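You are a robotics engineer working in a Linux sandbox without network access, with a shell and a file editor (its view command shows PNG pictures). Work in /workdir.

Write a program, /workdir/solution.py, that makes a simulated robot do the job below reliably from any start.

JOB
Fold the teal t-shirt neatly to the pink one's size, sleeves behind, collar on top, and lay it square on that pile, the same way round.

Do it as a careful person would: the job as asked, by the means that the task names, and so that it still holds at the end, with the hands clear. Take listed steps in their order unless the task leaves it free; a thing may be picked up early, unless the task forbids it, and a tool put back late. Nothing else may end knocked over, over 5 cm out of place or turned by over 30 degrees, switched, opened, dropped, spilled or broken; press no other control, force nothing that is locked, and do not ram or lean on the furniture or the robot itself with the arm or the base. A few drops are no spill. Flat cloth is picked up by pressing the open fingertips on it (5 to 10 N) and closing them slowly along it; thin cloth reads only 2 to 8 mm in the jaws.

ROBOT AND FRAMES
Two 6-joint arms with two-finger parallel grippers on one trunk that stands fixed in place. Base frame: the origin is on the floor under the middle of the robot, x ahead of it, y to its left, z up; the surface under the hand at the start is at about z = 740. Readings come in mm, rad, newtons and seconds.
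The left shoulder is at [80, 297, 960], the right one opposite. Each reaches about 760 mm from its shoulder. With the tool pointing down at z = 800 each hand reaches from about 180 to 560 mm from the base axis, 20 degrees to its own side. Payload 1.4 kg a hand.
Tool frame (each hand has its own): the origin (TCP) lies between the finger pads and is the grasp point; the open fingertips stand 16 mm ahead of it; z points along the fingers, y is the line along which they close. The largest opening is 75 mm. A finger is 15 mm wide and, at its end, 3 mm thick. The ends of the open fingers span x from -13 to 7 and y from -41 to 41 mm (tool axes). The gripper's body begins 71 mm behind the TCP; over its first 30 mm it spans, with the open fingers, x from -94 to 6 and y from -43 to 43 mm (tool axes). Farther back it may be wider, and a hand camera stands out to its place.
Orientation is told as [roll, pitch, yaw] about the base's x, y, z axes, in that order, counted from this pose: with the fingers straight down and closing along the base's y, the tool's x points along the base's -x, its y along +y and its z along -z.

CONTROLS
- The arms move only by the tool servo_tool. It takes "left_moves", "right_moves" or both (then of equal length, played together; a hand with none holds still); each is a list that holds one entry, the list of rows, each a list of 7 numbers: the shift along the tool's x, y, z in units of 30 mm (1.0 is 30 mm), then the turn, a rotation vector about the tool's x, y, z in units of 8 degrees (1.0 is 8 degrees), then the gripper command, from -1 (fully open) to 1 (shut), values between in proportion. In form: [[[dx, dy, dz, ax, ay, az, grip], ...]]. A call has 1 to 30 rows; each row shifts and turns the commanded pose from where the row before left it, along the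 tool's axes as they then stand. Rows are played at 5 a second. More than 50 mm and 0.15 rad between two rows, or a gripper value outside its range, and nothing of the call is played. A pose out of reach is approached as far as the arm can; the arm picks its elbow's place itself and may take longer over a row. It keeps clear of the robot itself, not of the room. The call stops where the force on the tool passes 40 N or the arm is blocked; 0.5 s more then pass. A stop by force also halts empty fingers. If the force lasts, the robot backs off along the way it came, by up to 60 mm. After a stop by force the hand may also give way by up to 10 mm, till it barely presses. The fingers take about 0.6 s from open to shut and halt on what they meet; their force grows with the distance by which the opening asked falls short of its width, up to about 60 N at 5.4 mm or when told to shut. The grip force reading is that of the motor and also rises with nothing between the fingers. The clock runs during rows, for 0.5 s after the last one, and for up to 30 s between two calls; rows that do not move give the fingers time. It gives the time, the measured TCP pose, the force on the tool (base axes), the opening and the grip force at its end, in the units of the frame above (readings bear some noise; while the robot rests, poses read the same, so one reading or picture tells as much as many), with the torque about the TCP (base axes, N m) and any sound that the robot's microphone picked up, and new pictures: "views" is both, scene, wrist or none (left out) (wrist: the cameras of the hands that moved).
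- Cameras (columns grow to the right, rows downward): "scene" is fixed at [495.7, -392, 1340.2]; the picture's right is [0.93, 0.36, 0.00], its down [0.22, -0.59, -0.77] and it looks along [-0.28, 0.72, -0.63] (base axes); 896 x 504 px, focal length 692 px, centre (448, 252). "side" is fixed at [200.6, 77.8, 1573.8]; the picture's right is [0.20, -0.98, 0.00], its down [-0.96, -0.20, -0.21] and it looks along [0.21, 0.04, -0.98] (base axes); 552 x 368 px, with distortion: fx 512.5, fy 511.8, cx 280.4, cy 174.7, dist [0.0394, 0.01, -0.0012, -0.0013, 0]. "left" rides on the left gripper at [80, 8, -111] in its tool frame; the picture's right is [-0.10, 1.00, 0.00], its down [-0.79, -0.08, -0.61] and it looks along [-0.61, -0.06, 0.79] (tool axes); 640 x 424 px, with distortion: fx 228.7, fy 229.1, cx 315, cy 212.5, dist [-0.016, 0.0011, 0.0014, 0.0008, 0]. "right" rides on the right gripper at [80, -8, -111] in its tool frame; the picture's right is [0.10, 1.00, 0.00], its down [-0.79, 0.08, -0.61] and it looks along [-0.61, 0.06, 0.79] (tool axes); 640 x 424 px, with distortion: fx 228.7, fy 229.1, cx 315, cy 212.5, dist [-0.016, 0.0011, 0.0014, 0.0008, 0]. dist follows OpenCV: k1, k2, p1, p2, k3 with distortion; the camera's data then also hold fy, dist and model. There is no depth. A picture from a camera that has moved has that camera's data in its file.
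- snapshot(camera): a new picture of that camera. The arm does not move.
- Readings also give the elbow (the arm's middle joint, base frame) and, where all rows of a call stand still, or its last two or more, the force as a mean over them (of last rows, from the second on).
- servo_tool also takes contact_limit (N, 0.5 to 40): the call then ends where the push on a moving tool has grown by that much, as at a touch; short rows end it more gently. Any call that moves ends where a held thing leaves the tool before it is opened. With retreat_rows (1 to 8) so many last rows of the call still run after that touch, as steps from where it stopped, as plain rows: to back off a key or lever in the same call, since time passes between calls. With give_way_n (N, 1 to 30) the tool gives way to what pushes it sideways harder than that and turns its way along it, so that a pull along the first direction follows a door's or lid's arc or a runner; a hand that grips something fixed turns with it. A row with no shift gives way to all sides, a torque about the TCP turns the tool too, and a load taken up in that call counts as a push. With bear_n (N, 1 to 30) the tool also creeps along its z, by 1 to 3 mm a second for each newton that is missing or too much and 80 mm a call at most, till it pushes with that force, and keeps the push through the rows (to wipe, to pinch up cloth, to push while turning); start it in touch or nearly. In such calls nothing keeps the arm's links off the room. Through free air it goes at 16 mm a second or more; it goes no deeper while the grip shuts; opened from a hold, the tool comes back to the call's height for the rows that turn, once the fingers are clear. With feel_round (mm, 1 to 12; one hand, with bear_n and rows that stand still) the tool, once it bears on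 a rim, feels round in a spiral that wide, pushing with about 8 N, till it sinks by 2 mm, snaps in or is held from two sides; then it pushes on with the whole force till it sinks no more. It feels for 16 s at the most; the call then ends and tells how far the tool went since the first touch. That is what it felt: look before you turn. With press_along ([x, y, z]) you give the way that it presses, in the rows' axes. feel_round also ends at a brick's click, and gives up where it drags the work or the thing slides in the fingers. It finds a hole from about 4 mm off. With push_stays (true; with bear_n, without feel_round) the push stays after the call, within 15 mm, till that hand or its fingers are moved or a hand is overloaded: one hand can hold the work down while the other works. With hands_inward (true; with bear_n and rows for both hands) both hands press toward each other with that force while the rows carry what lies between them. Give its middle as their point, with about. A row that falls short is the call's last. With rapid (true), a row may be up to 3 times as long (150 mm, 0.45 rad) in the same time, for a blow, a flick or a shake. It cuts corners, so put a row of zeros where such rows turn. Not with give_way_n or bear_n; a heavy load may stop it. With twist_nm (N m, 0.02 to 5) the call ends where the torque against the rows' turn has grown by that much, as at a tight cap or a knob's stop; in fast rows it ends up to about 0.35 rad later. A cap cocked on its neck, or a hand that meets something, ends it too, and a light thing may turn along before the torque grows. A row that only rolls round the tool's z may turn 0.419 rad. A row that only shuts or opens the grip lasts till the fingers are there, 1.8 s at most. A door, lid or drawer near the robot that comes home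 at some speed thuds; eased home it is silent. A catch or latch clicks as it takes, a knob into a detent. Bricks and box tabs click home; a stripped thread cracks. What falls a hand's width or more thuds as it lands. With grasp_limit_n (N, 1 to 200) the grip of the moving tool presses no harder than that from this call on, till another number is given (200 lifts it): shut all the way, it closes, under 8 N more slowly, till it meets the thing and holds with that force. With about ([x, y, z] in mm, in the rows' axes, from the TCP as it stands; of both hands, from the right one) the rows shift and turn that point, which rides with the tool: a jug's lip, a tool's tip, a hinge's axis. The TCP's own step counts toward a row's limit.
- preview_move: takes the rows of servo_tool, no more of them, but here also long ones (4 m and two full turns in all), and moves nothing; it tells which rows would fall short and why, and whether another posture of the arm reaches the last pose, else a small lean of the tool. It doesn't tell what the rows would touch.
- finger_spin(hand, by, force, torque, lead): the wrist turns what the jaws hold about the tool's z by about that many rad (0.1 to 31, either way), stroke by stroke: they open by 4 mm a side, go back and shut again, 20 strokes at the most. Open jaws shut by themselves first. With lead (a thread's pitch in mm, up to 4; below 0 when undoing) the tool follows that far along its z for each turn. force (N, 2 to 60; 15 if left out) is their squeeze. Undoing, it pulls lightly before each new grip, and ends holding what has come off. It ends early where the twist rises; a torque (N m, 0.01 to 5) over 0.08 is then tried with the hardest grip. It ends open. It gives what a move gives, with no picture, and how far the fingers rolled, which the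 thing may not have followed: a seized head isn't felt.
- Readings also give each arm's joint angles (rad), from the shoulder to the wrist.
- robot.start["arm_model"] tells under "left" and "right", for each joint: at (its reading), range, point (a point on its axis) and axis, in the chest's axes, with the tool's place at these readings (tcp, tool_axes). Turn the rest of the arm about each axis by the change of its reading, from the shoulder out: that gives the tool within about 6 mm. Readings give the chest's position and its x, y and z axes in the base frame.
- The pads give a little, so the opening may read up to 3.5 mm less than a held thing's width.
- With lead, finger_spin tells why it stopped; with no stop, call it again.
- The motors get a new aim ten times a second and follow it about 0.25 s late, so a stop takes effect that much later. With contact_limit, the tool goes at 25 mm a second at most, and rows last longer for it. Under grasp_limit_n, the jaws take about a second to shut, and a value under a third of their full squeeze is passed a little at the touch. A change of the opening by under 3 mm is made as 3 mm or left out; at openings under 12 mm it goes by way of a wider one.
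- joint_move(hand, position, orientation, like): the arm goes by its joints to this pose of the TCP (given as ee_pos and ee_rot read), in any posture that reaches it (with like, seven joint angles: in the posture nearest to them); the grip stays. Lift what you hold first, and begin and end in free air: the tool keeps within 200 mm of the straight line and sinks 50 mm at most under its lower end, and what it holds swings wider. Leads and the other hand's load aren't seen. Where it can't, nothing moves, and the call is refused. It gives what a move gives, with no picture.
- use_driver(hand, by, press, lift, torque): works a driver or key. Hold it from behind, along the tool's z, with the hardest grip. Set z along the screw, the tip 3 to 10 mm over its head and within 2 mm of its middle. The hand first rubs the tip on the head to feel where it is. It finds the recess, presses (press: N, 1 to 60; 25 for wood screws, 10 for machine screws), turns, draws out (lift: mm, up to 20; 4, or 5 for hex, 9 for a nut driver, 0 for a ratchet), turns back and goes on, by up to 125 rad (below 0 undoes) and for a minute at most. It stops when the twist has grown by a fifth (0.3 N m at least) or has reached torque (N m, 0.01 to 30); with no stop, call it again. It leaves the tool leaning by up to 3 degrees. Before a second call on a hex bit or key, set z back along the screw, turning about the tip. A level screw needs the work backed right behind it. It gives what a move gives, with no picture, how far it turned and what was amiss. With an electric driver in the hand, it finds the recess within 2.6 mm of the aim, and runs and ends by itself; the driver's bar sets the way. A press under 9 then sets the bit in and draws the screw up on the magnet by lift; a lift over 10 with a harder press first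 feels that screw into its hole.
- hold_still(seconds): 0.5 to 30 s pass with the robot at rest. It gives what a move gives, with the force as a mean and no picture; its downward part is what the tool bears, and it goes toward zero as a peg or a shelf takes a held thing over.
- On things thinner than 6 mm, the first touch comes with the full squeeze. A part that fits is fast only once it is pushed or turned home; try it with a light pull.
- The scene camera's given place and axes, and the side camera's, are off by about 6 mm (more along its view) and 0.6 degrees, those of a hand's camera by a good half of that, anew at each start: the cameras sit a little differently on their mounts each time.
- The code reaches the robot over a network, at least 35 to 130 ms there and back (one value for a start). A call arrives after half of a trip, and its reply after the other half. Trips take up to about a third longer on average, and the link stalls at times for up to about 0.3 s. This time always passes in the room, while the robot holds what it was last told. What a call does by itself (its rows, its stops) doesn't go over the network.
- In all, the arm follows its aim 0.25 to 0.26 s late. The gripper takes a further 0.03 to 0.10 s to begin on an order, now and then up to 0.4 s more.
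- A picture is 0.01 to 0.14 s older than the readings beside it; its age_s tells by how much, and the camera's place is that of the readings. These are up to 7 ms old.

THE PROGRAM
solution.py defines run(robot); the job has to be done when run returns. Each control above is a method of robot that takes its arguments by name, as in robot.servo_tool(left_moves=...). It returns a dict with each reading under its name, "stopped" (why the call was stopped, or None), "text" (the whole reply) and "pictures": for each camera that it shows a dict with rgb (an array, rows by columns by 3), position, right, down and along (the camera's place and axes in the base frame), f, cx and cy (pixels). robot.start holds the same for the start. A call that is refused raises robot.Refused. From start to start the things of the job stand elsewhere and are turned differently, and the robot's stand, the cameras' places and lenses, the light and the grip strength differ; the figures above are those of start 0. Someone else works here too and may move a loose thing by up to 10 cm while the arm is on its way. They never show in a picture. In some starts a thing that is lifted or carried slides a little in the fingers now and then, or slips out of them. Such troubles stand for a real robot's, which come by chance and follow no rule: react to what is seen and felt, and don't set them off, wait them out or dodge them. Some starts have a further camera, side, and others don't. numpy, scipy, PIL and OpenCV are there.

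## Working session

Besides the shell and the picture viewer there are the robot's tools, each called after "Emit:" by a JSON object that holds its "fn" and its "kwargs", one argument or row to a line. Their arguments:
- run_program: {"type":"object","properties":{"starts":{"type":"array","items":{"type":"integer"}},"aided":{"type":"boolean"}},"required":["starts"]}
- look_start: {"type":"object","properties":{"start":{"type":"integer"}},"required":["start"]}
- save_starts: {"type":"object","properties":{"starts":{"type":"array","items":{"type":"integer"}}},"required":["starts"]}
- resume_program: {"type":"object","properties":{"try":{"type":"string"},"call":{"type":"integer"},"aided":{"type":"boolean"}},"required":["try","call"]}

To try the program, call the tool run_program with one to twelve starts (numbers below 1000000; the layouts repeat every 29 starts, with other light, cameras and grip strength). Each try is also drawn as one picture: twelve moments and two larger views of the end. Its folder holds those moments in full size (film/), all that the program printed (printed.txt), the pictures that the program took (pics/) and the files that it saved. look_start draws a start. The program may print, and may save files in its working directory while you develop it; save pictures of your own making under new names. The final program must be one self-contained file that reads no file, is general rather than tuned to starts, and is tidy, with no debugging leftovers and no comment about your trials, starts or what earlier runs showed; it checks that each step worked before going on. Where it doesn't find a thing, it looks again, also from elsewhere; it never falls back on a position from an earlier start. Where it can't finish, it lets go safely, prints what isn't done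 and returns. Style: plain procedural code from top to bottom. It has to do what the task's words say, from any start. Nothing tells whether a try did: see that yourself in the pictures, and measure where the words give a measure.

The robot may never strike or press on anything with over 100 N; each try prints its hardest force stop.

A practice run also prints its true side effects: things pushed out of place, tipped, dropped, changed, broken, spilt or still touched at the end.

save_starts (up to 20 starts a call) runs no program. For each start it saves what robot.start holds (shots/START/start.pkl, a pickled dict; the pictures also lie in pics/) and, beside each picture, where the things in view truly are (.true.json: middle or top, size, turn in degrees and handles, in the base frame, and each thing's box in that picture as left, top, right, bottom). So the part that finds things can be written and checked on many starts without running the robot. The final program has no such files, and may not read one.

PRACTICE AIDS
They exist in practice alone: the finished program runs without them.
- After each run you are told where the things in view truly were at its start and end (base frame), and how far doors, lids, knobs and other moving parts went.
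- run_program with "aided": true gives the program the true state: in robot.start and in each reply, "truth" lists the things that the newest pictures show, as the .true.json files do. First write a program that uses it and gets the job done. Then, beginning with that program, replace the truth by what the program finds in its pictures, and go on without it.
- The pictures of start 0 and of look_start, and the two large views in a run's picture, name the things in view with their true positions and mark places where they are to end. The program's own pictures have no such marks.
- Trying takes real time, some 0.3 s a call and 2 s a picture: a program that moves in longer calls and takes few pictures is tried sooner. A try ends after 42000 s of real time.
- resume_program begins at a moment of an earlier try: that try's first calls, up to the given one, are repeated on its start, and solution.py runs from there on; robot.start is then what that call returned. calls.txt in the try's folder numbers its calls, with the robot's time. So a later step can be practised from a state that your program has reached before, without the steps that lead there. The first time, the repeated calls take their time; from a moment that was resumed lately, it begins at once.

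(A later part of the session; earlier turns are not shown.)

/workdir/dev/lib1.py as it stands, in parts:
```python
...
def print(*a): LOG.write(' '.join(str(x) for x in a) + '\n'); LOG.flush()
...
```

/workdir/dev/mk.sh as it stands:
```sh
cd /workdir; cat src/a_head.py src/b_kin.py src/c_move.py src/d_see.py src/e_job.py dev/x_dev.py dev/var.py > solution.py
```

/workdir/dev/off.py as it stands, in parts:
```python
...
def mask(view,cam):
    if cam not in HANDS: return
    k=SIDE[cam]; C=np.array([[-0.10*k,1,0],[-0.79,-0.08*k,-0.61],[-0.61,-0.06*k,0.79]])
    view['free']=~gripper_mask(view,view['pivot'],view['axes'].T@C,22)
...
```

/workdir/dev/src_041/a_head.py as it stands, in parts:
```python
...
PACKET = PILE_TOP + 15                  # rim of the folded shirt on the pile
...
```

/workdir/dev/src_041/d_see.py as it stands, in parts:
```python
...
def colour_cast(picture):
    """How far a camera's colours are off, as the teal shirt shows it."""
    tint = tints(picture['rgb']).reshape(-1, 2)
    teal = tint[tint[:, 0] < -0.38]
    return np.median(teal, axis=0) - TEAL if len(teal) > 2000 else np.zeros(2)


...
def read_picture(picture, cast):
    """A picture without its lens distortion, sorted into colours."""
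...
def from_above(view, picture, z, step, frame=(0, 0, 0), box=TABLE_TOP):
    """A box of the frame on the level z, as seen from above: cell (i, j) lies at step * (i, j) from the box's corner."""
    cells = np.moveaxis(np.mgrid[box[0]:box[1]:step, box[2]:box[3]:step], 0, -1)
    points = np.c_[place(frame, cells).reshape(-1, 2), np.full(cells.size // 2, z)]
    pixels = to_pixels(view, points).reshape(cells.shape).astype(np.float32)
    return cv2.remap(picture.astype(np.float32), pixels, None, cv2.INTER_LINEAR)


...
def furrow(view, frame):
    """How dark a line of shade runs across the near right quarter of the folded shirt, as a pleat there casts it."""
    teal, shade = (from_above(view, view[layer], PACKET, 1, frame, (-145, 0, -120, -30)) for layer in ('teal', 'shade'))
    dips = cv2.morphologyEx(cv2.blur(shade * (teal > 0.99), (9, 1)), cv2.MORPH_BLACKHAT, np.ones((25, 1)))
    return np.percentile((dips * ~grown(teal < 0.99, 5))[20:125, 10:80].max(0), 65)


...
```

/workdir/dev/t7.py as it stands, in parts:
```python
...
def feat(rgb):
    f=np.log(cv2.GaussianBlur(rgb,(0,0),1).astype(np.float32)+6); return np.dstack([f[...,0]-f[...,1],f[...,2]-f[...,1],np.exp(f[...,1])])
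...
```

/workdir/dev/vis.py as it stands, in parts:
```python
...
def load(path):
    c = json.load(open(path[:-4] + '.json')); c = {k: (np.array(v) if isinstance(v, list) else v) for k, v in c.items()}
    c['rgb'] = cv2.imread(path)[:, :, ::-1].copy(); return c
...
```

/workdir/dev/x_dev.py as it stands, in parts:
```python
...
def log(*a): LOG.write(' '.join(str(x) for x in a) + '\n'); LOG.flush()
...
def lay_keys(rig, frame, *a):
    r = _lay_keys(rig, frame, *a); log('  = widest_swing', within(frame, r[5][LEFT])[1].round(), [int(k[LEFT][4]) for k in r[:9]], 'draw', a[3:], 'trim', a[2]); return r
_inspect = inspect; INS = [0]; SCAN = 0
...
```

Emit:
{"fn": "run_program", "kwargs": {
  "starts": [251],
  "aided": true
}}

```text
start 251: the program ran to its end; ended at 50 s after 23 calls; force stops 0; side effects: none; picture: runs/042_start251/film.png
truly, at the start (base frame, mm): teal t-shirt middle [447.0, 95.0, 742.0], its own corners (two of the hem, then the upper outer ends) [[187.0, 277.0, 742.0], [187.0, -87.0, 743.0], [574.0, -179.0, 743.0], [574.0, 369.0, 743.0]], the middle of its top edge [671.0, 95.0, 742.0], 100% lying open; folded pink t-shirt middle [335.0, -276.0, 771.0], turned -100.0 degrees; folded grey t-shirt middle [333.0, -279.0, 750.0], turned -102.0 degrees; white card box inner wall middle [313.0, -488.0, 741.0], turned to 0.0 degrees (shut 90.0, open 0.0)
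truly, at the end (base frame, mm): teal t-shirt middle [447.0, 95.0, 742.0], its own corners (two of the hem, then the upper outer ends) [[187.0, 277.0, 742.0], [187.0, -87.0, 743.0], [574.0, -179.0, 743.0], [574.0, 369.0, 743.0]], the middle of its top edge [671.0, 95.0, 742.0], 100% lying open; folded pink t-shirt middle [335.0, -276.0, 771.0], turned -100.0 degrees; folded grey t-shirt middle [333.0, -279.0, 750.0], turned -102.0 degrees
truly, parts that move: white card box inner wall turns from 90 (shut) to 0 (open) degrees: 0 at the start, 0 to 0 on the way, 0 at the end; white card box wall top turns from 90 (shut) to 0 (open) degrees: 0 at the start, 0 to 0 on the way, 0 at the end; white card box front wall turns from 90 (shut) to 0 (open) degrees: -0 at the start, -0 to -0 on the way, -0 at the end; white card box left front ear turns from 90 (shut) to 0 (open) degrees: 0 at the start, 0 to 0 on the way, 0 at the end
```

```bash
cd /workdir; cat runs/042_start251/log.txt | cut -c1-220; bash dev/mk.sh
```

```text
l 4 tip [305.4 149.8 999.6] meas-cmd [ 0.4 -0.2 -0.4] rot [-0.2  0.   0.2] [0.5, 0.21, 0.0, 1.45, 1.46, 1.57, 0.3] None
r 4 tip [282.3 -99.8 998.9] meas-cmd [ 2.3  0.2 -1.1] rot [-0.2 -0.2 -0.4] [0.63, 0.21, 0.0, 1.45, 1.43, 1.52, 0.5] None
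clock: 1.5
left_ee_pos: [305.2, 150.0, 1015.6]
left_ee_rot: [-0.01, -0.017, -0.206]
left_ft_force: [-1.6, 0.4, -1.8]
left_torque: [0.0, -0.04, -0.02]
left_grip_width: 21.6
left_grasp_force: 0.0
left_joint angles: [0.503, 0.209, 0.0, 1.449, 1.464, 1.566, 0.295]
left_elbow: [126.1, 264.2, 1218.1]
right_ee_pos: [282.2, -100.9, 1014.9]
right_ee_rot: [0.064, -0.017, 0.135]
right_ft_force: [0.8, 0.2, 0.0]
right_torque: [0.0, -0.03, 0.0]
right_grip_width: 22.0
right_grasp_force: 0.2
right_joint angles: [0.632, 0.209, 0.0, 1.452, 1.433, 1.522, 0.497]
right_elbow: [121.1, -256.0, 1218.0]
left joints allow a turn about the tool's z of: [2.443, -1.745]
right joints allow a turn about the tool's z of: [1.571, -2.618]
chest position: [0.2, -0.1, 959.9]
chest axes: [[1.0, 0.0, 0.0], [0.0, 1.0, 0.0], [0.0, 0.0, 1.0]]
--- round 0
l 12 tip [444.6 248.2 867.6] meas-cmd [-2.4 -0.1  1.8] rot [ 0.3 -0.1 -0. ] [0.21, 0.52, 0.0, 1.54, 1.05, 1.5, -1.19] None
r 12 tip [441.7 -67.6 867.8] meas-cmd [-2.3 -1.2  2.2] rot [-0.3 -0.2  0. ] [0.58, 0.81, 0.0, 1.05, 1.2, 1.52, -0.64] None
l 3 tip [449.8 247.3 791.9] meas-cmd [ 0.5 -0.5  3.7] rot [ 0.4 -0.4  0.2] [0.2, 0.64, 0.0, 1.67, 0.79, 1.49, -1.19] None
r 3 tip [449.6 -66.2 791.4] meas-cmd [0.7 0.2 3.6] rot [-0.1 -0.4 -0.1] [0.58, 0.91, 0.0, 1.19, 0.97, 1.52, -0.64] None
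l 13 tip [ 567.5  182.3 1023.6] meas-cmd [-0.7  2.5  2.7] rot [ 0.1 -0.1  0.1] [0.28, 0.7, 0.0, 0.71, 1.27, 1.5, -1.12] None
r 13 tip [ 566.3 -137.5 1015.2] meas-cmd [-1.8  0.9 -5.3] rot [-0.2  1.   0. ] [0.36, 0.72, 0.0, 0.72, 1.19, 1.52, -0.87] None
l 17 tip [296.9 174.9 777.7] meas-cmd [-1.3 -0.7 -0.3] rot [-0.2  0.3 -0.2] [0.56, 0.31, 0.0, 2.26, 0.51, 1.5, -0.84] None
r 17 tip [ 303.3 -137.6  781.4] meas-cmd [-0.5  0.2  0.6] rot [ 0.1  0.2 -0. ] [0.64, 0.37, 0.0, 2.15, 0.53, 1.52, -0.58] None
l 2 tip [296.7 174.6 777.7] meas-cmd [-1.5 -1.  -0.3] rot [-0.2  0.3 -0.3] [0.56, 0.31, 0.0, 2.26, 0.51, 1.5, -0.84] None
r 2 tip [ 303.2 -137.3  781.4] meas-cmd [-0.6  0.5  0.6] rot [0.1 0.2 0.1] [0.64, 0.37, 0.0, 2.15, 0.53, 1.52, -0.58] None
l 2 tip [296.6 174.6 777.7] meas-cmd [-1.6 -1.  -0.3] rot [-0.2  0.3 -0.3] [0.56, 0.31, 0.0, 2.26, 0.51, 1.5, -0.84] None
r 2 tip [ 303.1 -137.3  781.4] meas-cmd [-0.7  0.5  0.6] rot [0.1 0.2 0.1] [0.64, 0.37, 0.0, 2.15, 0.53, 1.52, -0.58] None
l 11 tip [ 305.   149.  1000.6] meas-cmd [-0.4 -1.1  0.4] rot [-0.2  0.1 -0.5] [0.51, 0.21, 0.0, 1.44, 1.47, 1.57, 0.3] None
r 11 tip [279.8 -99.  995.6] meas-cmd [-0.2  0.9 -3.6] rot [-0.3  0.1  0.5] [0.64, 0.21, 0.0, 1.47, 1.42, 1.52, 0.49] None
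--- round 1
l 11 tip [443.9 251.6 866.3] meas-cmd [-2.8  0.8  1.1] rot [0.1 0.3 0.2] [0.2, 0.52, 0.0, 1.54, 1.05, 1.49, -1.19] None
r 11 tip [445.9 -70.5 870.2] meas-cmd [-1.9 -0.8  1. ] rot [-0.5 -0.1 -0. ] [0.58, 0.82, 0.0, 1.03, 1.22, 1.52, -0.64] None
l 3 tip [451.3 248.  792.2] meas-cmd [1.2 0.9 3.3] rot [ 0.2 -0.4  0.2] [0.2, 0.64, 0.0, 1.67, 0.79, 1.49, -1.2] None
r 3 tip [449.6 -66.7 792.9] meas-cmd [ 0.8 -0.2  3.8] rot [-0.1 -0.5 -0.3] [0.58, 0.9, 0.0, 1.2, 0.96, 1.52, -0.64] None
l 13 tip [ 566.4  179.9 1023.2] meas-cmd [-0.8  2.3  2.1] rot [ 0.1  0.1 -0. ] [0.29, 0.69, 0.0, 0.71, 1.27, 1.51, -1.12] None
r 13 tip [ 567.  -136.7 1015.4] meas-cmd [-1.6  1.1 -4.6] rot [-0.1  0.8 -0. ] [0.36, 0.72, 0.0, 0.71, 1.19, 1.52, -0.87] None
l 17 tip [297.5 175.4 778.2] meas-cmd [-1.6  0.3  0.6] rot [-0.2  0.6 -0. ] [0.56, 0.31, 0.0, 2.26, 0.52, 1.5, -0.84] None
r 17 tip [ 303.1 -138.9  781.6] meas-cmd [ 0.2 -0.   0.7] rot [0.2 0.4 0. ] [0.64, 0.37, 0.0, 2.15, 0.54, 1.52, -0.58] None
l 2 tip [297.4 175.5 778.3] meas-cmd [-1.7  0.4  0.7] rot [-0.2  0.6 -0. ] [0.56, 0.31, 0.0, 2.26, 0.52, 1.5, -0.84] None
r 2 tip [ 302.  -138.3  780.7] meas-cmd [-0.9  0.6 -0.2] rot [0.1 0.3 0. ] [0.64, 0.37, 0.0, 2.15, 0.53, 1.52, -0.58] None
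l 2 tip [297.4 175.5 778.3] meas-cmd [-1.7  0.4  0.7] rot [-0.2  0.6 -0. ] [0.56, 0.31, 0.0, 2.26, 0.52, 1.5, -0.84] None
r 2 tip [ 302.  -138.3  780.7] meas-cmd [-0.9  0.6 -0.2] rot [0.1 0.3 0. ] [0.64, 0.37, 0.0, 2.15, 0.53, 1.52, -0.58] None
l 11 tip [303.  148.4 999.3] meas-cmd [-1.4 -0.3  0. ] rot [-0.4 -0.  -0.6] [0.51, 0.2, 0.0, 1.46, 1.45, 1.57, 0.3] None
r 11 tip [ 279.8 -100.5  997.8] meas-cmd [-0.  -0.6 -2.1] rot [-0.4  0.1  0.6] [0.64, 0.21, 0.0, 1.46, 1.43, 1.53, 0.49] None
--- round 2
l 11 tip [445.9 251.7 867.2] meas-cmd [-1.3  0.8  1.5] rot [-0.  -0.1  0.1] [0.19, 0.52, 0.0, 1.54, 1.05, 1.5, -1.19] None
r 11 tip [446.  -68.9 868.7] meas-cmd [-1.6 -0.6  1.1] rot [-0.4 -0.2 -0.1] [0.58, 0.83, 0.0, 1.03, 1.22, 1.52, -0.63] None
l 3 tip [448.9 248.9 791.1] meas-cmd [0.8 1.7 2.5] rot [ 0.2 -0.4  0.2] [0.2, 0.64, 0.0, 1.68, 0.79, 1.5, -1.19] None
r 3 tip [449.4 -65.5 793.3] meas-cmd [1.1 1.4 4.3] rot [ 0.  -0.6 -0.4] [0.58, 0.9, 0.0, 1.2, 0.96, 1.52, -0.64] None
l 13 tip [ 567.3  179.1 1023.6] meas-cmd [-0.5  2.1  1.8] rot [ 0.1  0.  -0. ] [0.29, 0.7, 0.0, 0.7, 1.28, 1.51, -1.11] None
r 13 tip [ 567.6 -136.7 1014.7] meas-cmd [-1.3  1.9 -4.7] rot [-0.1  0.7  0.1] [0.36, 0.72, 0.0, 0.7, 1.19, 1.52, -0.87] None
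l 8 tip [468.  179.  925.2] meas-cmd [-0.5  3.4 -3. ] rot [ 0.3  0.8 -0.1] [0.35, 0.69, 0.0, 1.04, 1.38, 1.49, -1.05] None
r 8 tip [ 471.4 -139.5  930.7] meas-cmd [ 1.   0.1 -2.7] rot [-0.2  0.   0.2] [0.42, 0.77, 0.0, 0.87, 1.42, 1.51, -0.8] None
l 11 tip [300.3 174.3 780.6] meas-cmd [-0.2  0.7 -0.1] rot [-0.4  0.6 -0.3] [0.56, 0.3, 0.0, 2.26, 0.51, 1.5, -0.84] None
r 11 tip [ 296.  -136.5  781.8] meas-cmd [-1.1  0.5 -0.8] rot [ 0.1  0.5 -0.1] [0.65, 0.37, 0.0, 2.15, 0.55, 1.52, -0.56] None
l 2 tip [300.2 174.4 780.7] meas-cmd [-0.3  0.8  0. ] rot [-0.4  0.6 -0.3] [0.56, 0.3, 0.0, 2.26, 0.51, 1.5, -0.84] None
r 2 tip [ 295.9 -136.6  781.8] meas-cmd [-1.2  0.4 -0.8] rot [ 0.1  0.5 -0.1] [0.65, 0.37, 0.0, 2.15, 0.55, 1.52, -0.56] None
l 2 tip [300.2 174.4 780.7] meas-cmd [-0.3  0.8  0. ] rot [-0.4  0.6 -0.3] [0.56, 0.3, 0.0, 2.26, 0.51, 1.5, -0.84] None
r 2 tip [ 295.9 -136.6  781.8] meas-cmd [-1.2  0.4 -0.8] rot [ 0.1  0.5 -0.1] [0.65, 0.37, 0.0, 2.15, 0.55, 1.52, -0.56] None
l 11 tip [303.6 147.  999.8] meas-cmd [ 0.4 -0.6 -0.1] rot [-0.1 -0.2 -0.6] [0.52, 0.2, 0.0, 1.45, 1.46, 1.58, 0.3] None
r 11 tip [280.  -98.1 998.5] meas-cmd [ 1.  2. -2.] rot [ 0.  -0.   0.4] [0.64, 0.2, 0.0, 1.46, 1.42, 1.52, 0.49] None
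```

```bash
cd /workdir; cat > dev/res.py <<'E'
import glob,re,sys,numpy as np
np.set_printoptions(precision=0,suppress=True,linewidth=200)
def nums(s): return [float(x) for x in re.findall(r'-?\d+\.?\d*',s.replace('float64',''))]
A=[]
for b in sys.argv[1].split(','):
    for d in sorted(glob.glob(f'/workdir/runs/{b}_start*')):
        L=open(d+'/log.txt').read().split('\n')
        ts=[l for l in L if '= take_side' in l]
        if not ts or not [l for l in L if 'inspect' in l]: continue
        hl,hr=nums(ts[-1])[:2]; f=np.array(nums([l for l in L if '= follow_pile' in l][-1])); a=np.radians(f[2]); R=np.array([[np.cos(a),-np.sin(a)],[np.sin(a),np.cos(a)]])
        W=[i for i,l in enumerate(L) if 'widest' in l][1:]
        for n,i in enumerate(W):
            sw=nums(L[i].split('swing')[1])[0]; trim=nums(L[i].split('trim')[1]); u=5+trim[0]; lead=np.clip(12+trim[2]-trim[1],0,30)
            P=[l for l in L[i:i+25] if re.search(r'\d lay_on_pile +t=',l)][:6]
            if len(P)<6: continue
            p=np.array([nums(re.search(r'\[(.*?)\]',l)[1]) for l in P]); p=np.c_[(p[:,:2]-f[:2])@R,p[:,2]-781]
            T=np.array([[hl+u,132,400],[hr+u,132,400],[hl+u,sw,208],[hr+u,sw-lead,208],[hl-3,86,18],[hr-3,86,18]])
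            ins=[l for l in L[i:] if '= inspect' in l][0]; e=p-T; A.append(e)
            print(d.split('start')[1],n,*[np.round(x).astype(int).tolist() for x in e],'pleat',nums(ins.split('[')[1])[-1],ins.split('[')[2])
A=np.array(A); print(np.median(A,0).tolist()); print(A.std(0).round(1).tolist())
E
python3 dev/res.py 041
```

```text
233 0 [-1, 2, 4] [0, -1, -4] [3, -5, 6] [3, 4, 3] [1, -8, 7] [1, -5, 2] pleat 1.95 -4.5  8.7  2.6]
233 1 [-30, 1, 0] [-32, 0, 0] [2, -3, 11] [0, 5, 2] [2, -10, 6] [5, -7, 0] pleat 1.04 -4.3  7.8  2.8]
233 2 [-30, 1, 2] [-34, -1, -1] [2, 0, 12] [0, 4, 1] [3, -9, 4] [6, -2, 3] pleat 0.88  1.6  4.  -3.4]
234 0 [0, 1, 4] [0, -1, -1] [0, -3, 3] [4, 5, 2] [2, -8, 6] [3, -5, 2] pleat 0.16 -7.7 -7.  -9. ]
238 0 [0, 0, 4] [1, 1, 0] [-1, -3, 8] [0, 3, 0] [3, -5, 3] [1, -4, -1] pleat 2.89   5.  -10.9  -4.2]
238 1 [-30, -1, -2] [-31, 2, -3] [3, 1, 14] [4, 6, 2] [1, -9, 5] [5, -6, -2] pleat 4.04 -2.9 20.3 11.4]
238 2 [-32, -1, -1] [-33, 1, -1] [2, 2, 14] [4, 4, 2] [-1, -8, 3] [4, -2, -2] pleat 0.13  1.  14.7 -5. ]
240 0 [-1, -1, 4] [-1, 0, -3] [0, -3, 2] [2, 6, 2] [4, -7, 5] [4, -6, 1] pleat 0.7  11. -12.  -3.]
244 0 [-1, 1, 3] [2, 0, -4] [0, -5, 8] [0, 3, -1] [2, -9, 8] [1, -6, 1] pleat 0.27 -1.2  7.  13.9]
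245 0 [-2, 1, 5] [-1, 1, 1] [0, 0, 0] [2, 5, -7] [3, -5, 4] [5, -7, -2] pleat 0.36 3.7 0.3 1.7]
251 0 [0, -2, 5] [-1, 0, -6] [-1, -2, 5] [-1, 5, -2] [4, -6, 5] [6, -7, 3] pleat 0.54 -10.5 -16.1  -1.1]
252 0 [1, 0, 1] [-1, -1, 2] [-1, -1, -1] [3, 5, -5] [1, -9, 10] [5, -4, 6] pleat 0.83  3.6  8.3 -0.6]
254 0 [0, 1, 1] [2, -1, -2] [-2, -5, 8] [2, 5, 3] [4, -10, 8] [4, -5, 0] pleat 1.17 -13.    1.5  11.2]
254 1 [-32, 4, 0] [-31, 0, -1] [0, -4, 10] [0, 2, 4] [3, -9, 8] [3, -3, 2] pleat 0.39 -6.  15.5  1.8]
255 0 [-1, 0, 4] [0, -1, 1] [2, -3, -1] [3, 6, -1] [1, -5, 5] [1, -4, 0] pleat 0.57  4.3 -3.7 -0.8]
258 0 [0, 1, 0] [2, -2, -2] [-1, -5, 6] [2, 3, 4] [2, -9, 8] [3, -3, 0] pleat 0.6 1.7 5.1 7.8]
259 0 [1, 1, 0] [1, -2, -1] [0, -5, 5] [1, 7, -3] [-2, -2, -1] [3, -4, 4] pleat 1.2  5.6 11.7 -1. ]
259 1 [-32, -2, 2] [-33, 1, 1] [3, -4, 16] [-1, 5, 3] [-2, 0, -10] [8, -8, 1] pleat 0.17  6.1 20.2 13.1]
[[-1.2147385246555444, 0.6213093828681764, 2.2000000000000455], [-0.8396649915206424, -0.3434104409262062, -1.1499999999999773], [-0.006442615668127871, -3.161246349991096, 6.550000000000011], [1.7734133206818186, 4.681537346637285, 1.849999999999966], [1.9378269228851437, -7.852185039239814, 5.399999999999977], [3.821779157619531, -4.814397543241434, 0.75]]
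[[14.5, 1.4, 2.2], [15.4, 1.1, 1.9], [1.7, 2.2, 5.2], [1.6, 1.2, 3.1], [1.8, 2.7, 4.4], [1.8, 1.7, 2.2]]
```

```bash
cd /workdir; cat > dev/hv.py <<'E'
import glob,re,sys,numpy as np
np.set_printoptions(precision=0,suppress=True,linewidth=200)
def nums(s): return [float(x) for x in re.findall(r'-?\d+\.?\d*',s.replace('float64',''))]
F={(int(r[0]),int(r[1])):r for r in np.load('/tmp/feat.npy')}; A=[]
for b in sys.argv[1].split(','):
    for d in sorted(glob.glob(f'/workdir/runs/{b}_start*')):
        L=open(d+'/log.txt').read().split('\n'); k=(int(b),int(d.split('start')[1]))
        if k not in F: continue
        g=[l for l in L if 'grips' in l and 'left' in l and 'right' in l][-1]; g=np.array(nums(g)).reshape(2,4)
        get=lambda name:np.array([nums(re.search(r'\[(.*?)\]',l)[1]) for l in L if re.search(r'\d '+name+r' *t=',l) or re.search(r'\d '+name+r'\S* t=',l)])
        P=get('halve ')[:4]; sf=get('take_middle/pinch/set_fingers')[-2:]; sh=get('take_middle/pinch/shift')[-2:]
        w=[float(re.search(r' w (\S+)',l)[1]) for l in L if 'take_middle/pinch/shift' in l][-2:]
        r=F[k]; row=np.r_[k[1],(sf[:,0]-g[:,0]),sf[:,2],sh[:,2]-sf[:,2],sh[:,0]-sf[:,0],w,P[:2,0],P[:2,2],P[2:,0],P[2:,2],r[2],r[5],r[13]]
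        A.append(row); print('%3d'%k[1],' '.join('%6.1f'%x for x in row[1:]))
A=np.array(A); names='s dxl dxr zl zr liftl liftr sxl sxr wl wr x48l x48r z48l z48r x49l x49r z49l z49r nk ln pleat'.split()
print('   ',' '.join('%6s'%n for n in names[1:])); ok=A[:,15]>295; A=A[ok]
for t in (-3,-2): print(names[t][:3].ljust(3),' '.join('%6.2f'%np.corrcoef(A[:,i],A[:,t])[0,1] for i in range(1,len(names))))
E
python3 dev/hv.py 032,034,035,041
```

```text
100    1.8   -5.0  738.0  738.8   27.3   18.3  -10.0   -7.2    4.0    3.2  568.6  559.8 1028.9 1029.1  308.4  307.6  756.1  755.2    2.0  231.6    0.1
101   -2.0   -5.3  736.9  738.5   26.1   29.0  -10.1   -1.1    3.7    3.7  563.8  563.7 1028.5 1016.4  309.9  309.1  754.3  756.6    3.7  221.1    3.3
106   -1.6   -0.2  738.4  736.9   28.3   24.7   -8.2   -5.5    3.6    3.2  562.8  564.7 1023.2 1016.0  310.4  313.9  756.3  759.5    0.2  224.2    0.3
107    0.8   -1.9  740.1  741.8   44.8   44.7   -3.3   -1.2    3.3    3.3  563.6  562.2 1017.0 1026.0  316.2  305.5  759.8  758.0    0.4  228.7    0.1
109    5.1    1.7  740.0  743.3   44.3   41.4   -2.7   -1.6    3.6    3.3  564.1  562.5 1024.1 1028.6  306.3  307.9  755.8  755.6    3.2  221.2    0.3
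113    0.5   -0.6  740.1  736.4   29.7   24.1   -8.2   -6.2    3.4    3.1  564.9  566.1 1027.0 1025.4  309.5  309.2  757.1  757.4    0.8  220.1    0.2
114    1.2   -5.5  738.8  742.8   43.7   29.5   -1.3   -9.7    3.1    3.9  567.0  564.9 1024.7 1015.0  314.7  308.3  754.0  759.1    3.6  226.3    0.2
 88    0.0   -1.2  739.1  736.8   31.1   24.4   -8.1   -4.6    3.6    3.6  568.1  562.6 1028.5 1027.6  306.1  308.3  756.3  756.0    1.3  229.3    0.7
 92   -0.3    0.4  740.3  737.9   30.7   19.3   -7.8   -6.1    3.4    3.1  562.8  562.7 1024.6 1025.7  308.1  311.6  755.0  755.7    0.5  223.9    0.7
 96    0.2   -1.5  736.0  742.0   28.8   21.3   -9.5   -6.3    3.3    3.3  564.1  561.1 1027.5 1021.6  310.9  312.6  754.2  755.6    1.8  228.5    0.2
 99    0.5    0.8  740.1  737.0   29.0   20.0   -7.8   -4.1    3.3    3.0  567.6  561.0 1026.7 1030.9  306.7  314.2  755.5  753.4    0.8  222.6    0.7
145    2.9   -3.8  740.1  739.7   26.1   26.2   -9.3   -4.7    3.6    3.3  566.0  565.1 1028.7 1017.1  311.1  309.5  756.3  758.6    1.8  225.7    0.2
146    1.3   -0.6  738.0  737.2   31.6   21.9   -8.4   -4.7    3.2    3.2  564.4  562.7 1024.5 1027.4  309.4  311.4  757.3  755.4    0.6  227.7    0.1
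148   -1.8   -4.4  737.5  735.8   28.2   21.2  -10.9   -3.4    3.1    3.1  564.5  565.2 1016.4 1023.2  314.9  306.3  756.2  755.7    2.7  225.7    0.1
149    0.9   -1.5  738.5  740.6   28.6   18.9   -7.4   -2.6    3.2    3.2  565.5  558.0 1023.1 1024.4  320.9  325.2  754.1  752.0    1.9  228.1    0.1
152    0.9   -0.1  738.2  740.2   33.1   22.4   -9.3   -4.5    3.4    3.1  562.7  561.4 1026.9 1024.6  309.4  314.0  756.0  753.9    0.9  221.4    0.3
155   -1.1   -0.1  739.2  738.9   30.2   18.1   -6.9   -5.5    3.2    3.1  562.4  562.2 1022.8 1028.2  311.4  309.3  759.6  757.5    2.9  219.2    0.2
158   -0.6   -4.8  737.6  737.5   27.5   26.5   -8.9   -4.3    3.2    2.3  566.1  566.1 1025.9 1018.8  313.3  298.2  758.2  758.8    1.8  238.1    0.2
161    0.8   -1.0  737.1  739.1   26.8   19.0  -10.2   -5.3    3.3    3.0  564.2  564.0 1024.3 1025.7  307.3  310.3  755.9  755.6    0.8  225.6    0.4
165    2.8   -2.8  737.2  738.9   26.7   23.6   -8.6   -2.9    3.4    3.4  563.6  565.4 1027.2 1022.5  310.4  307.6  756.5  757.1    0.3  230.5    0.1
166    3.5   -0.3  738.8  737.5   28.3   22.0  -10.7   -7.5    3.4    3.5  564.4  561.9 1022.7 1025.3  306.3  309.8  757.0  756.3    0.3  223.1    0.7
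170    1.3   -0.5  739.9  741.5   23.3   17.4   -9.3  -10.3    3.4    3.4  562.0  565.7 1022.3 1030.7  312.0  308.7  757.8  756.3    2.7  224.7    0.2
173    0.0   -2.4  736.3  738.2   26.4   26.0  -11.1   -7.6    3.6    3.4  565.6  560.1 1019.1 1019.9  314.6  305.6  757.5  754.8    1.8  228.3    0.2
147   -0.7   -1.4  736.9  739.2   25.2   22.5  -11.5   -4.4    3.4    3.4  576.7  564.0 1036.3 1026.7  282.8  307.8  763.8  756.3    1.1  231.0    0.1
150    0.2    0.1  740.5  739.4   28.6   19.4   -8.9   -5.1    3.2    3.6  564.4  564.0 1027.0 1025.5  305.5  309.9  756.1  759.8    1.5  222.7    0.2
151    1.7    3.2  738.8  739.9   28.9   15.0   -7.3   -6.3    3.2    3.2  565.0  567.3 1027.8 1033.4  314.2  313.4  751.8  756.0    2.7  220.4    1.6
153    1.9   -2.5  736.9  742.9   25.2   22.2   -6.1   -9.4    3.4    3.5  564.9  561.0 1027.1 1028.0  312.9  304.8  755.1  756.6    1.7  226.9    1.8
154    1.2    1.4  735.5  740.3   26.5   21.3   -9.0   -9.0    3.4    3.4  564.5  563.5 1025.8 1017.8  312.6  310.5  756.5  758.3    6.1  216.8    0.3
156    2.4   -5.5  737.9  736.6   27.5   19.9   -6.9   -6.5    3.4    3.4  565.3  562.8 1025.4 1026.3  320.0  310.5  754.1  757.3    1.4  226.7    0.1
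157    1.4    0.2  739.7  738.3   29.0   22.9   -7.5   -4.1    3.2    3.7  565.7  565.7 1027.9 1023.2  306.7  310.7  756.5  758.6    1.1  228.0    0.3
159    0.1   -1.5  737.8  738.6   28.0   30.3  -10.2   -1.9    3.4    3.5  564.3  562.5 1021.5 1010.3  311.2  311.5  757.3  759.0    0.5  226.7    0.3
160    1.0   -0.4  737.5  740.8   30.2   18.9  -11.4   -4.7    3.2    3.2  569.4  565.1 1026.7 1031.9  310.4  309.4  756.2  754.6    0.8  230.1    0.1
162    0.4   -4.3  739.0  737.2   28.0   25.4   -7.3   -4.1    3.2    3.4  560.2  561.4 1024.5 1016.0  313.3  314.8  756.4  755.6    4.4  223.7    0.4
163    2.3   -1.7  738.0  741.3   25.2   17.4   -9.6   -6.9    3.6    3.4  564.8  558.8 1027.8 1031.2  309.0  312.5  755.5  755.5    1.8  226.8    0.3
181    1.0   -0.5  738.5  738.7   29.9   20.7   -8.4   -4.7    4.0    3.8  564.4  564.7 1024.5 1025.3  308.3  308.6  757.5  758.5    1.5  225.5    0.1
233    0.0    1.3  740.2  738.0   43.6   24.0   -1.3   -2.3    4.0    3.3  564.8  561.3 1028.9 1021.1  309.9  314.8  754.0  757.7    4.8  221.7    1.9
234   -0.3    0.3  739.1  743.3   44.4   40.1   -1.3   -1.3    4.0    3.0  566.3  564.1 1023.6 1030.5  309.1  303.5  757.8  756.6    1.4  232.3    0.2
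238    1.2    5.3  740.1  739.8   29.1   19.8   -8.0   -2.7    3.2    3.5  566.7  565.0 1026.5 1029.0  312.7  311.5  756.2  754.7    2.4  216.0    2.9
240    3.7   -1.8  737.0  743.1   22.4   19.8   -8.8  -12.3    3.3    2.9  564.4  561.0 1029.0 1020.4  312.8  312.7  756.9  757.6    1.6  233.2    0.7
244    0.3    2.1  739.8  737.6   30.6   21.0   -6.7   -3.8    3.1    3.1  562.6  563.6 1026.7 1025.7  310.3  311.5  754.1  757.8    0.8  223.2    0.3
245    0.8   -2.0  738.1  739.0   27.6   32.3   -7.4   -2.4    3.2    3.2  567.5  561.6 1025.4 1013.1  308.4  304.6  757.0  755.4    3.4  226.3    0.4
251    0.0   -0.9  740.9  737.2   42.0   23.6   -0.6   -5.0    4.0    3.2  576.6  566.0 1033.5 1028.2  279.4  308.4  765.0  756.9   -0.6  229.6    0.5
252    2.5   -0.7  740.9  738.5   41.6   14.1   -1.6   -6.8    4.0    3.6  564.4  566.3 1030.1 1032.3  307.7  303.3  755.0  757.2    4.5  222.7    0.8
254    0.7   -1.0  737.4  738.0   27.2   18.8  -10.5   -5.2    3.4    3.3  564.8  563.4 1022.8 1026.6  309.9  308.3  757.6  757.6    3.8  224.6    1.2
255    0.4    3.9  740.0  737.9   28.8   18.9   -8.9   -5.0    3.2    3.2  565.6  564.6 1027.7 1029.7  311.5  311.4  754.3  754.8    1.3  223.6    0.6
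258    0.9   -0.3  740.3  737.3   30.4   24.1   -7.5   -4.0    3.6    3.6  568.2  562.9 1025.2 1019.1  308.5  313.8  757.0  757.8    1.6  221.0    0.6
259    5.5   -6.5  740.2  740.8   38.4   26.3   -1.2  -10.9    3.2    4.0  569.3  566.3 1031.3 1015.3  307.8  307.4  754.1  760.2    2.9  226.8    1.2
       dxl    dxr     zl     zr  liftl  liftr    sxl    sxr     wl     wr   x48l   x48r   z48l   z48r   x49l   x49r   z49l   z49r     nk     ln  pleat
nk    0.04  -0.09  -0.07   0.14   0.18  -0.04   0.31  -0.13   0.15   0.23  -0.04   0.04   0.15  -0.18   0.12  -0.08  -0.19   0.10   1.00  -0.36   0.34
ln    0.06  -0.52  -0.32   0.18  -0.05   0.20  -0.06  -0.08   0.03  -0.31   0.27  -0.12  -0.03  -0.08   0.14  -0.35   0.21   0.04  -0.36   1.00  -0.40
```

```bash
cd /workdir; for d in runs/041_start* runs/035_start147 runs/035_start15*; do echo $d $(grep ' take_middle/pinch  .* l \[\| halve  .* l \[\|take_middle/pinch/shift.* l \[' $d/log.txt | tail -4 | sed 's/.*\] \[\(.*\)\] F.*/[\1]/' | tr '\n' ' ') $(grep '= calibrate' $d/log.txt | sed "s/.*'left': array(\(.*\)), 'right.*/\1/"); done
```

```text
runs/041_start233 [ -0. -1. -80.] [ 0. -1. -79.] [ 22. -17. -84.] [ 1. -8. -80.] [ 0.2, 0.2, 0.3, -0.1, -1.1, 1. , -2.3, -6.6, -0.3, -2.7, -0.7, -3.8]
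runs/041_start234 [ 3. -1. -83.] [ 3. -0. -83.] [ 25. -18. -84.] [ 4. -9. -80.] [ 0.7, 0.6, 0.4, 2.2, 0.2, 1.5, 4.5, -0.4, -1.3, 2.3, 0.7, -8.7]
runs/041_start238 [ -3. 1. -87.] [ -3. 0. -87.] [ 23. -15. -86.] [ 0. -5. -82.] [ 0.6, 0.2, -0.1, -2.4, 0.3, -1.7, -10.8, -7.5, 0.9, 1.3, 1.2, -3.2]
runs/041_start240 [ -3. 1. -81.] [ -5. 1. -81.] [ 23. -14. -84.] [ -0. -4. -80.] [ 0.6, 0. , -0.1, -3.2, 0.6, 0.4, -18.4, 0.5, -1.9, 0.8, 3.7, -5.1]
runs/041_start244 [ -0. -1. -82.] [ -2. -1. -82.] [ 22. -16. -86.] [ 1. -8. -81.] [-0.2, 0.1, 0.3, -0.3, -1.3, -1.3, -0.6, 0.1, 0.6, 1.1, 0.2, 0. ]
runs/041_start245 [ -1. 1. -76.] [ -3. 1. -76.] [ 24. -16. -81.] [ 1. -5. -76.] [ 0.7, 0.2, -0.1, -1.1, 1.2, 4.4, -14. , -0.8, -1.3, 6. , 0.6, -10.3]
runs/041_start251 [ 2. -3. -81.] [ 2. -3. -81.] [ 23. -16. -85.] [ -1. -8. -80.] [ 0.5, 0.2, 1.2, 1.8, -1.4, -0.1, 16.1, -10.9, 1.5, -5.2, 2.8, 4.1]
runs/041_start252 [ 1. 1. -84.] [ 0. 1. -84.] [ 24. -16. -85.] [ 2. -6. -81.] [ 0.5, 0.3, 0.1, 0. , 0.9, -0.7, 5.6, -1.2, 0.1, 2.9, -1.9, 5.3]
runs/041_start254 [ 3. -1. -89.] [ 1. -1. -89.] [ 25. -16. -88.] [ 4. -9. -83.] [ 0.3, 0.3, 0.7, 1.6, -0.3, -2.6, 10.1, -4.6, 0.4, 7.6, 3.6, -8.7]
runs/041_start255 [ -1. -2. -78.] [ -3. -2. -78.] [ 20. -18. -83.] [ -0. -7. -78.] [ -0.1, -0. , 0.2, -0.9, -2. , 1.7, 1.5, -10. , 0.7, 4.8, 1. , -5.1]
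runs/041_start258 [ 0. 0. -81.] [ -1. 0. -81.] [ 24. -13. -91.] [ 2. -6. -81.] [ 0.5, 0.1, 0.5, -0.2, 0.3, 0.2, -5.8, -3. , 1.7, 2. , -0.5, -3.9]
runs/041_start259 [ -5. -1. -80.] [ -6. -1. -80.] [ 23. -17. -85.] [ -3. -3. -79.] [ -0. , -0.1, -0.1, -4.8, -1.9, 0.4, -28.3, -2.9, -1.4, 2.2, 1.7, -7.9]
runs/035_start147 [ 3. -0. -84.] [ 1. -1. -84.] [ 24. -23. -86.] [ 1. -8. -79.] [ 0.4, 0.4, 0.6, 2.2, 0.4, 0.8, 11.2, -5.8, -0.1, 0.2, 5.8, -5.7]
runs/035_start150 [ 1. -2. -86.] [ -1. -2. -86.] [ 26. -12. -98.] [ 2. -7. -87.] [ 0.5, -0. , 0.7, 0.7, -1.2, -5.5, -7.4, -4. , 1.3, -3.8, 0.9, 5.3]
runs/035_start151 [ -3. 1. -87.] [ -3. 1. -87.] [ 23. -15. -87.] [ 1. -5. -82.] [ 1.5, 0.2, 0.1, -2.6, 0.3, -1.4, -17.1, -10.9, 0.9, -5. , -2.5, -2.5]
runs/035_start153 [ -3. 1. -82.] [ -4. 0. -82.] [ 22. -14. -85.] [ -1. -4. -80.] [ 1. , 0.1, -0.3, -3.2, 0.4, 0.2, -22.5, -7.4, -2.4, 0.2, 3.5, -10.1]
runs/035_start154 [ 2. 0. -78.] [ 0. 0. -78.] [ 24. -15. -86.] [ 4. -7. -81.] [ 1.3, 0.8, -0.4, 1.3, 0.9, -0.1, 2.5, -3.6, -2.7, -0.8, -0.8, -6.9]
runs/035_start156 [ -3. 0. -79.] [ -4. 1. -79.] [ 21. -16. -82.] [ 0. -5. -77.] [ 0.3, 0.2, -0.1, -3.1, -0.2, 2.6, -21.2, 0. , 0.1, -4.6, -1.8, -0.3]
runs/035_start157 [ -1. -2. -82.] [ -2. -2. -82.] [ 23. -14. -93.] [ 0. -7. -81.] [-0.6, 0.1, 0.5, -0.5, -1.6, -1.6, -7.2, -3.4, 1.5, 0.3, 0.8, -1.3]
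runs/035_start159 [ 2. -2. -82.] [ 0. -2. -82.] [ 24. -18. -86.] [ 3. -9. -81.] [ 0.6, 0.2, 0.6, 1.7, -1.4, 0.1, 1.7, -7.4, -0.6, 3. , 0. , -7.4]
```

```bash
cd /workdir; for d in runs/03[6-9]_start151 runs/040_start20[49] runs/041_start{233,238,254,259} runs/035_start15[13] runs/033_start1{17,19,23,28,29,36,38,41}; do echo $d; grep 'VAR\|widest\|= inspect' $d/log.txt | sed 's/\[-\?[0-9]*, -\?[0-9]*, .*0, 0\]//' | cut -c1-150 | awk '/VAR/{print} /widest/{w=$0} /inspect/{if(w!="")print w, $0; w=""}' | sed 's/= widest_swing//; s/  */ /g'; done
```

```text
runs/036_start151
 87 = inspect end [0.43, 0.55, 0.09, 0.08, 0.0, 1.19] [13.8 -8.2 -1.7]
runs/037_start151
 87 = inspect end [0.27, 0.73, 0.27, 0.25, 0.0, 0.61] [18.3 -1.1 -0.9]
runs/038_start151
 87 = inspect end [0.13, 0.36, 0.15, 0.11, 0.0, 1.55] [ 5.6 -2.8 6.8]
runs/039_start151
 87 = inspect end [0.23, 0.37, 0.46, 0.45, 0.0, 2.12] [ 4.4 -4.2 -13. ]
runs/040_start204
VAR {}
 -59.0 [-30, -30, -30, -30, -30, -14, -16, -2, 0] trim [1.3 0. 0. ] = inspect i1 [0.46, 0.51, 0.4, 0.18, 0.1, 2.12] [ -6.7 -10.4 -10.9]
 -58.0 [-30, -30, -30, -30, -30, -16, -18, -2, 0] trim [-2.8 5.4 5.9] = inspect i2 [0.84, 0.61, 0.51, 0.45, 0.15, 0.29] [-2.5 15.3 5. ]
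runs/040_start209
VAR {}
 -87.0 trim [-2. 0. 0.] = inspect i1 [0.27, 0.26, 0.3, 0.27, 0.04, 3.17] [-9.6 0.1 -2.6]
 -82.0 trim [-7.8 -5.1 -2.4] = inspect i2 [0.77, 0.62, 0.43, 0.29, 0.17, 0.14] [ 0. 15.4 7.6]
runs/041_start233
VAR {}
 -59.0 [-30, -30, -30, -30, -30, -14, -16, -2, 0] draw (0,) trim [7.7 0. 0. ] = inspect i1 [0.24, 0.53, 0.43, 0.21, 0.04, 1.95] [-4.5 8.7 2.6]
 -63.0 [-30, -30, -30, -30, -30, -14, -14, -2, 0] draw (32,) trim [ 11. -22. -10.6] = inspect i2 [0.15, 0.37, 0.33, 0.28, 0.04, 1.04] [-4.3 7.8 2.8]
 -65.0 draw (32,) trim [ 14.4 -22. -21.4] = inspect i3 [0.18, 0.35, 0.41, 0.41, 0.29, 0.88] [ 1.6 4. -3.4]
runs/041_start238
VAR {}
 -87.0 draw (0,) trim [2.5 0. 0. ] = inspect i1 [0.45, 0.37, 0.21, 0.16, 0.01, 2.89] [ 5. -10.9 -4.2]
 -80.0 draw (32,) trim [11.5 -7.1 -3.8] = inspect i2 [0.56, 0.81, 0.46, 0.51, 0.3, 4.04] [-2.9 20.3 11.4]
 -65.0 draw (32,) trim [ 15.8 -22. -22. ] = inspect i3 [0.18, 0.63, 0.82, 0.89, 0.19, 0.13] [ 1. 14.7 -5. ]
runs/041_start254
VAR {}
 -61.0 [-30, -30, -30, -30, -30, -18, -22, -8, -6] draw (0,) trim [5.3 0. 0. ] = inspect i1 [0.21, 0.28, 0.26, 0.15, 0.17, 1.17] [-13. 1.5 11.2]
 -61.0 [-30, -30, -30, -30, -30, -20, -22, -10, -8] draw (32,) trim [ 3.5 -19.5 -19.2] = inspect i2 [0.06, 0.62, 0.62, 0.53, 0.17, 0.39] [-6. 15.5 1.8]
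runs/041_start259
VAR {}
 -75.0 [-18, -22, -24, -22, -12, 10, 8, 2, 0] draw (0,) trim [3.3 0. 0. ] = inspect i1 [0.24, 0.47, 0.59, 0.45, 0.38, 1.2] [ 5.6 11.7 -1. ]
 -65.0 [-22, -26, -28, -22, -10, 8, 6, 4, 0] draw (32,) trim [ 12.7 -22. -7. ] = inspect i2 [0.45, 0.86, 0.4, 0.45, 0.27, 0.17] [ 6.1 20.2 13.1]
runs/035_start151
VAR {}
 -87.0 trim [0. 0. 0.] = inspect i1 [0.29, 0.5, 0.07, 0.06, 0.12, 1.64] [12.6 -7.3 -1.4]
 -89.0 trim [ 7.6 2.3 -3.6] = inspect i2 [0.54, 0.55, 0.42, 0.47, 0.14, 3.21] [ 6.4 12.7 5.1]
 -72.0 trim [ 11.4 -15.4 -13.8] = inspect end [0.55, 0.5, 0.39, 0.39, 0.43, 1.98] [ 2.1 11.9 5.1]
runs/035_start153
VAR {}
 -87.0 trim [0. 0. 0.] = inspect i1 [0.05, 0.36, 0.26, 0.2, 0.04, 1.8] [-12.5 -9.4 -4.6]
 -91.0 trim [-7.5 4.4 -0.4] = inspect i2 [0.72, 0.48, 0.32, 0.32, 0.13, 2.54] [-4.3 6. 1.3]
 -80.0 trim [-10.1 -6.7 -6.6] = inspect end [0.92, 0.65, 0.34, 0.33, 0.48, 0.18] [12. 16.3 11.2]
runs/033_start117
VAR {}
 -56.0 [-30, -30, -30, -30, -30, -16, -18, -4, 0] trim [0. 0. 0.] = inspect i1 [0.19, 0.39, 0.38, 0.32, 0.63, 2.87] [ 9.7 -4.9 -2.9]
 -56.0 [-30, -30, -30, -30, -30, -14, -18, -2, 0] trim [ 5.8 -0.1 -2.1] = inspect i2 [0.47, 0.27, 0.26, 0.28, 0.25, 2.42] [3.5 5.1 3. ]
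 -60.0 [-30, -30, -30, -30, -30, -14, -16, -2, 0] trim [ 7.9 -10.2 -10.2] = inspect end [0.61, 0.54, 0.35, 0.2, 0.64, 0.6] [13.5 1.8 7.2]
runs/033_start119
VAR {}
 -84.0 trim [0. 0. 0.] = inspect i1 [0.06, 0.24, 0.19, 0.15, 1.09, 4.57] [ 5.7 -10.6 -1.4]
 -90.0 trim [ 3.4 5.6 -3.6] = inspect i2 [1.03, 0.89, 0.98, 1.11, 0.75, 4.86] [ 3.6 20.1 -4.4]
 -65.0 trim [ 5.6 -19.5 -4.3] = inspect end [0.72, 0.96, 0.64, 0.71, 0.81, 5.03] [11.5 22.1 7.8]
runs/033_start123
VAR {}
 -84.0 trim [0. 0. 0.] = inspect i1 [1.11, 1.07, 0.64, 0.42, 0.27, 0.72] [ 1.8 0.8 -0. ]
 -78.0 trim [ 1.1 -5.8 -5. ] = inspect i2 [1.53, 0.84, 0.55, 0.48, 0.0, 0.25] [ 4.1 17.3 5.9]
 -62.0 trim [ 3.5 -22. -15.9] = inspect end [1.34, 0.8, 0.5, 0.4, 0.01, 0.2] [-0.1 13.3 6.2]
runs/033_start128
VAR {}
 -84.0 trim [0. 0. 0.] = inspect i1 [0.43, 0.25, 0.24, 0.24, 0.01, 1.13] [ 6.3 -0.6 -1.2]
 -80.0 trim [ 3.8 -4.4 -3.8] = inspect i2 [0.52, 0.55, 0.4, 0.23, 0.21, 0.22] [-1.9 -0.6 2.6]
runs/033_start129
VAR {}
 -78.0 trim [0. 0. 0.] = inspect i1 [0.22, 1.2, 0.77, 0.41, 1.04, 3.21] [ 30. -12.3 -1.1]
 -65.0 [-20, -24, -24, -22, -12, 10, 6, 2, 0] trim [18. 7.3 -3.9] = inspect i2 [0.54, 0.61, 0.35, 0.33, 0.6, 3.81] [ 8.5 -1.7 -7.3]
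 -64.0 [-18, -22, -24, -22, -12, 10, 6, 4, 0] trim [22. 4. -1.6] = inspect end [1.2, 0.72, 0.54, 0.46, 0.67, 3.32] [ 5.2 17.9 6.6]
runs/033_start136
VAR {}
 -58.0 trim [0. 0. 0.] = inspect i1 [0.5, 0.71, 0.17, 0.15, 0.28, 0.92] [-5.2 -1.4 3.6]
 -60.0 trim [-3.1 -3.6 -8.6] = inspect i2 [1.11, 0.58, 0.56, 0.59, 0.0, 0.94] [-8.2 13.4 3.6]
 -62.0 trim [ -8. -22. -17.3] = inspect end [0.38, 0.32, 0.24, 0.18, 0.51, 0.21] [ 1.1 1.5 -0.7]
runs/033_start138
VAR {}
 -58.0 [-30, -30, -30, -30, -30, -22, -24, -10, -8] trim [0. 0. 0.] = inspect i1 [0.4, 0.4, 0.39, 0.35, 0.47, 4.56] [-5.2 0.1 -6.7]
 -61.0 [-30, -30, -30, -30, -30, -22, -24, -12, -8] trim [-3.1 -5.1 1.7] = inspect i2 [0.88, 0.5, 0.54, 0.51, 0.07, 0.46] [ 4.1 12.4 1.2]
runs/033_start141
VAR {}
 -84.0 [-16, -20, -22, -20, -12, 10, 8, 2, 0] trim [0. 0. 0.] = inspect i1 [0.5, 0.7, 0.4, 0.24, 0.52, 1.62] [ 17.6 -19.2 -3.3]
 -76.0 [-14, -18, -20, -18, -10, 10, 8, 4, 0] trim [10.5 14.2 -1.7] = inspect i2 [0.26, 0.21, 0.28, 0.24, 0.06, 1.59] [-8.1 1.3 1.7]
 -82.0 [-14, -18, -20, -20, -12, 10, 8, 4, 0] trim [ 5.7 8. -8.4] = inspect end [0.56, 0.45, 0.25, 0.19, 0.45, 2.72] [4.9 2.8 4.3]
```

```bash
cd /workdir; cat > dev/fur.py <<'E'
import sys,glob,pickle,re,numpy as np,cv2
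ns={}; exec(''.join(open(f'/workdir/src/{f}.py').read() for f in ('a_head','b_kin','c_move','d_see','e_job')),ns); globals().update(ns)
D=[]
for d in sorted(glob.glob('/workdir/runs/03[345]_start*')+glob.glob('/workdir/runs/04[0-9]_start*')):
    l=[l for l in open(d+'/log.txt') if '= follow_pile' in l]
    if not l: continue
    f=np.array([float(x) for x in l[-1].split('[')[1].split(']')[0].split()])
    for p in sorted(glob.glob(f'{d}/m_*_right.png')):
        if not re.search(r'_(i\d|end)_',p): continue
        c=pickle.load(open(p[:-4]+'.pkl','rb')); c['rgb']=np.ascontiguousarray(cv2.imread(p)[...,::-1])
        v=read_picture(c,colour_cast(c)); lens=v['lens']; rgb=cv2.undistort(c['rgb'],lens,np.array(c['dist'],float))
        box=(-145,0,-120,-30)
        D.append(dict(name=d.split('start')[1]+p.split('_')[-2],teal=from_above(v,v['teal'],PACKET,1,f,box),shade=from_above(v,v['shade'],PACKET,1,f,box),rgb=from_above(v,rgb,PACKET,1,f,(-145,0,-130,-20)),old=furrow(v,f)))
pickle.dump(D,open('/tmp/fur.pkl','wb')); print(len(D))
E
python3 dev/fur.py; cat > dev/fur2.py <<'E'
import pickle,numpy as np,cv2,sys
D=pickle.load(open('/tmp/fur.pkl','rb'))
def grown(mask, pixels): return cv2.dilate(mask.astype(np.uint8), np.ones((2 * pixels + 1, 2 * pixels + 1))) > 0
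def new(teal,shade):
    cloth = cv2.morphologyEx(teal, cv2.MORPH_CLOSE, np.ones((9, 1))) > 0.99
    dips = cv2.morphologyEx(cv2.blur(np.minimum(shade, np.percentile(shade[teal > 0.99], 90)) * cloth, (9, 1)), cv2.MORPH_BLACKHAT, np.ones((25, 1)))
    near = cv2.erode(cloth.astype(np.uint8), np.ones((17, 7))) > 0
    return np.percentile((dips * near)[20:125, 10:80].max(0), 70)
T=[]
for d in D: d['new']=new(d['teal'],d['shade'])
S=sorted([d for d in D if max(d['new'],d['old'])>0.1],key=lambda d:-d['new'])
for d in S:
    im=d['rgb'][::-1,::-1,::-1]; im=(im*150/np.percentile(im[...,1][30:90,30:70],70)).clip(0,255).astype(np.uint8); im=np.ascontiguousarray(im[25:])
    im=cv2.resize(im,None,fx=1.25,fy=1.25); cv2.putText(im,d['name'],(2,11),0,0.4,(0,255,255),1); cv2.putText(im,'%.2f %.2f'%(d['new'],d['old']),(2,23),0,0.4,(255,255,255),1); T.append(im)
n=13
while len(T)%n: T.append(T[0]*0)
cv2.imwrite('/tmp/a.png',np.vstack([np.hstack(T[i:i+n]) for i in range(0,len(T),n)])); print(len(S))
E
python3 dev/fur2.py
```

```text
127
48
```

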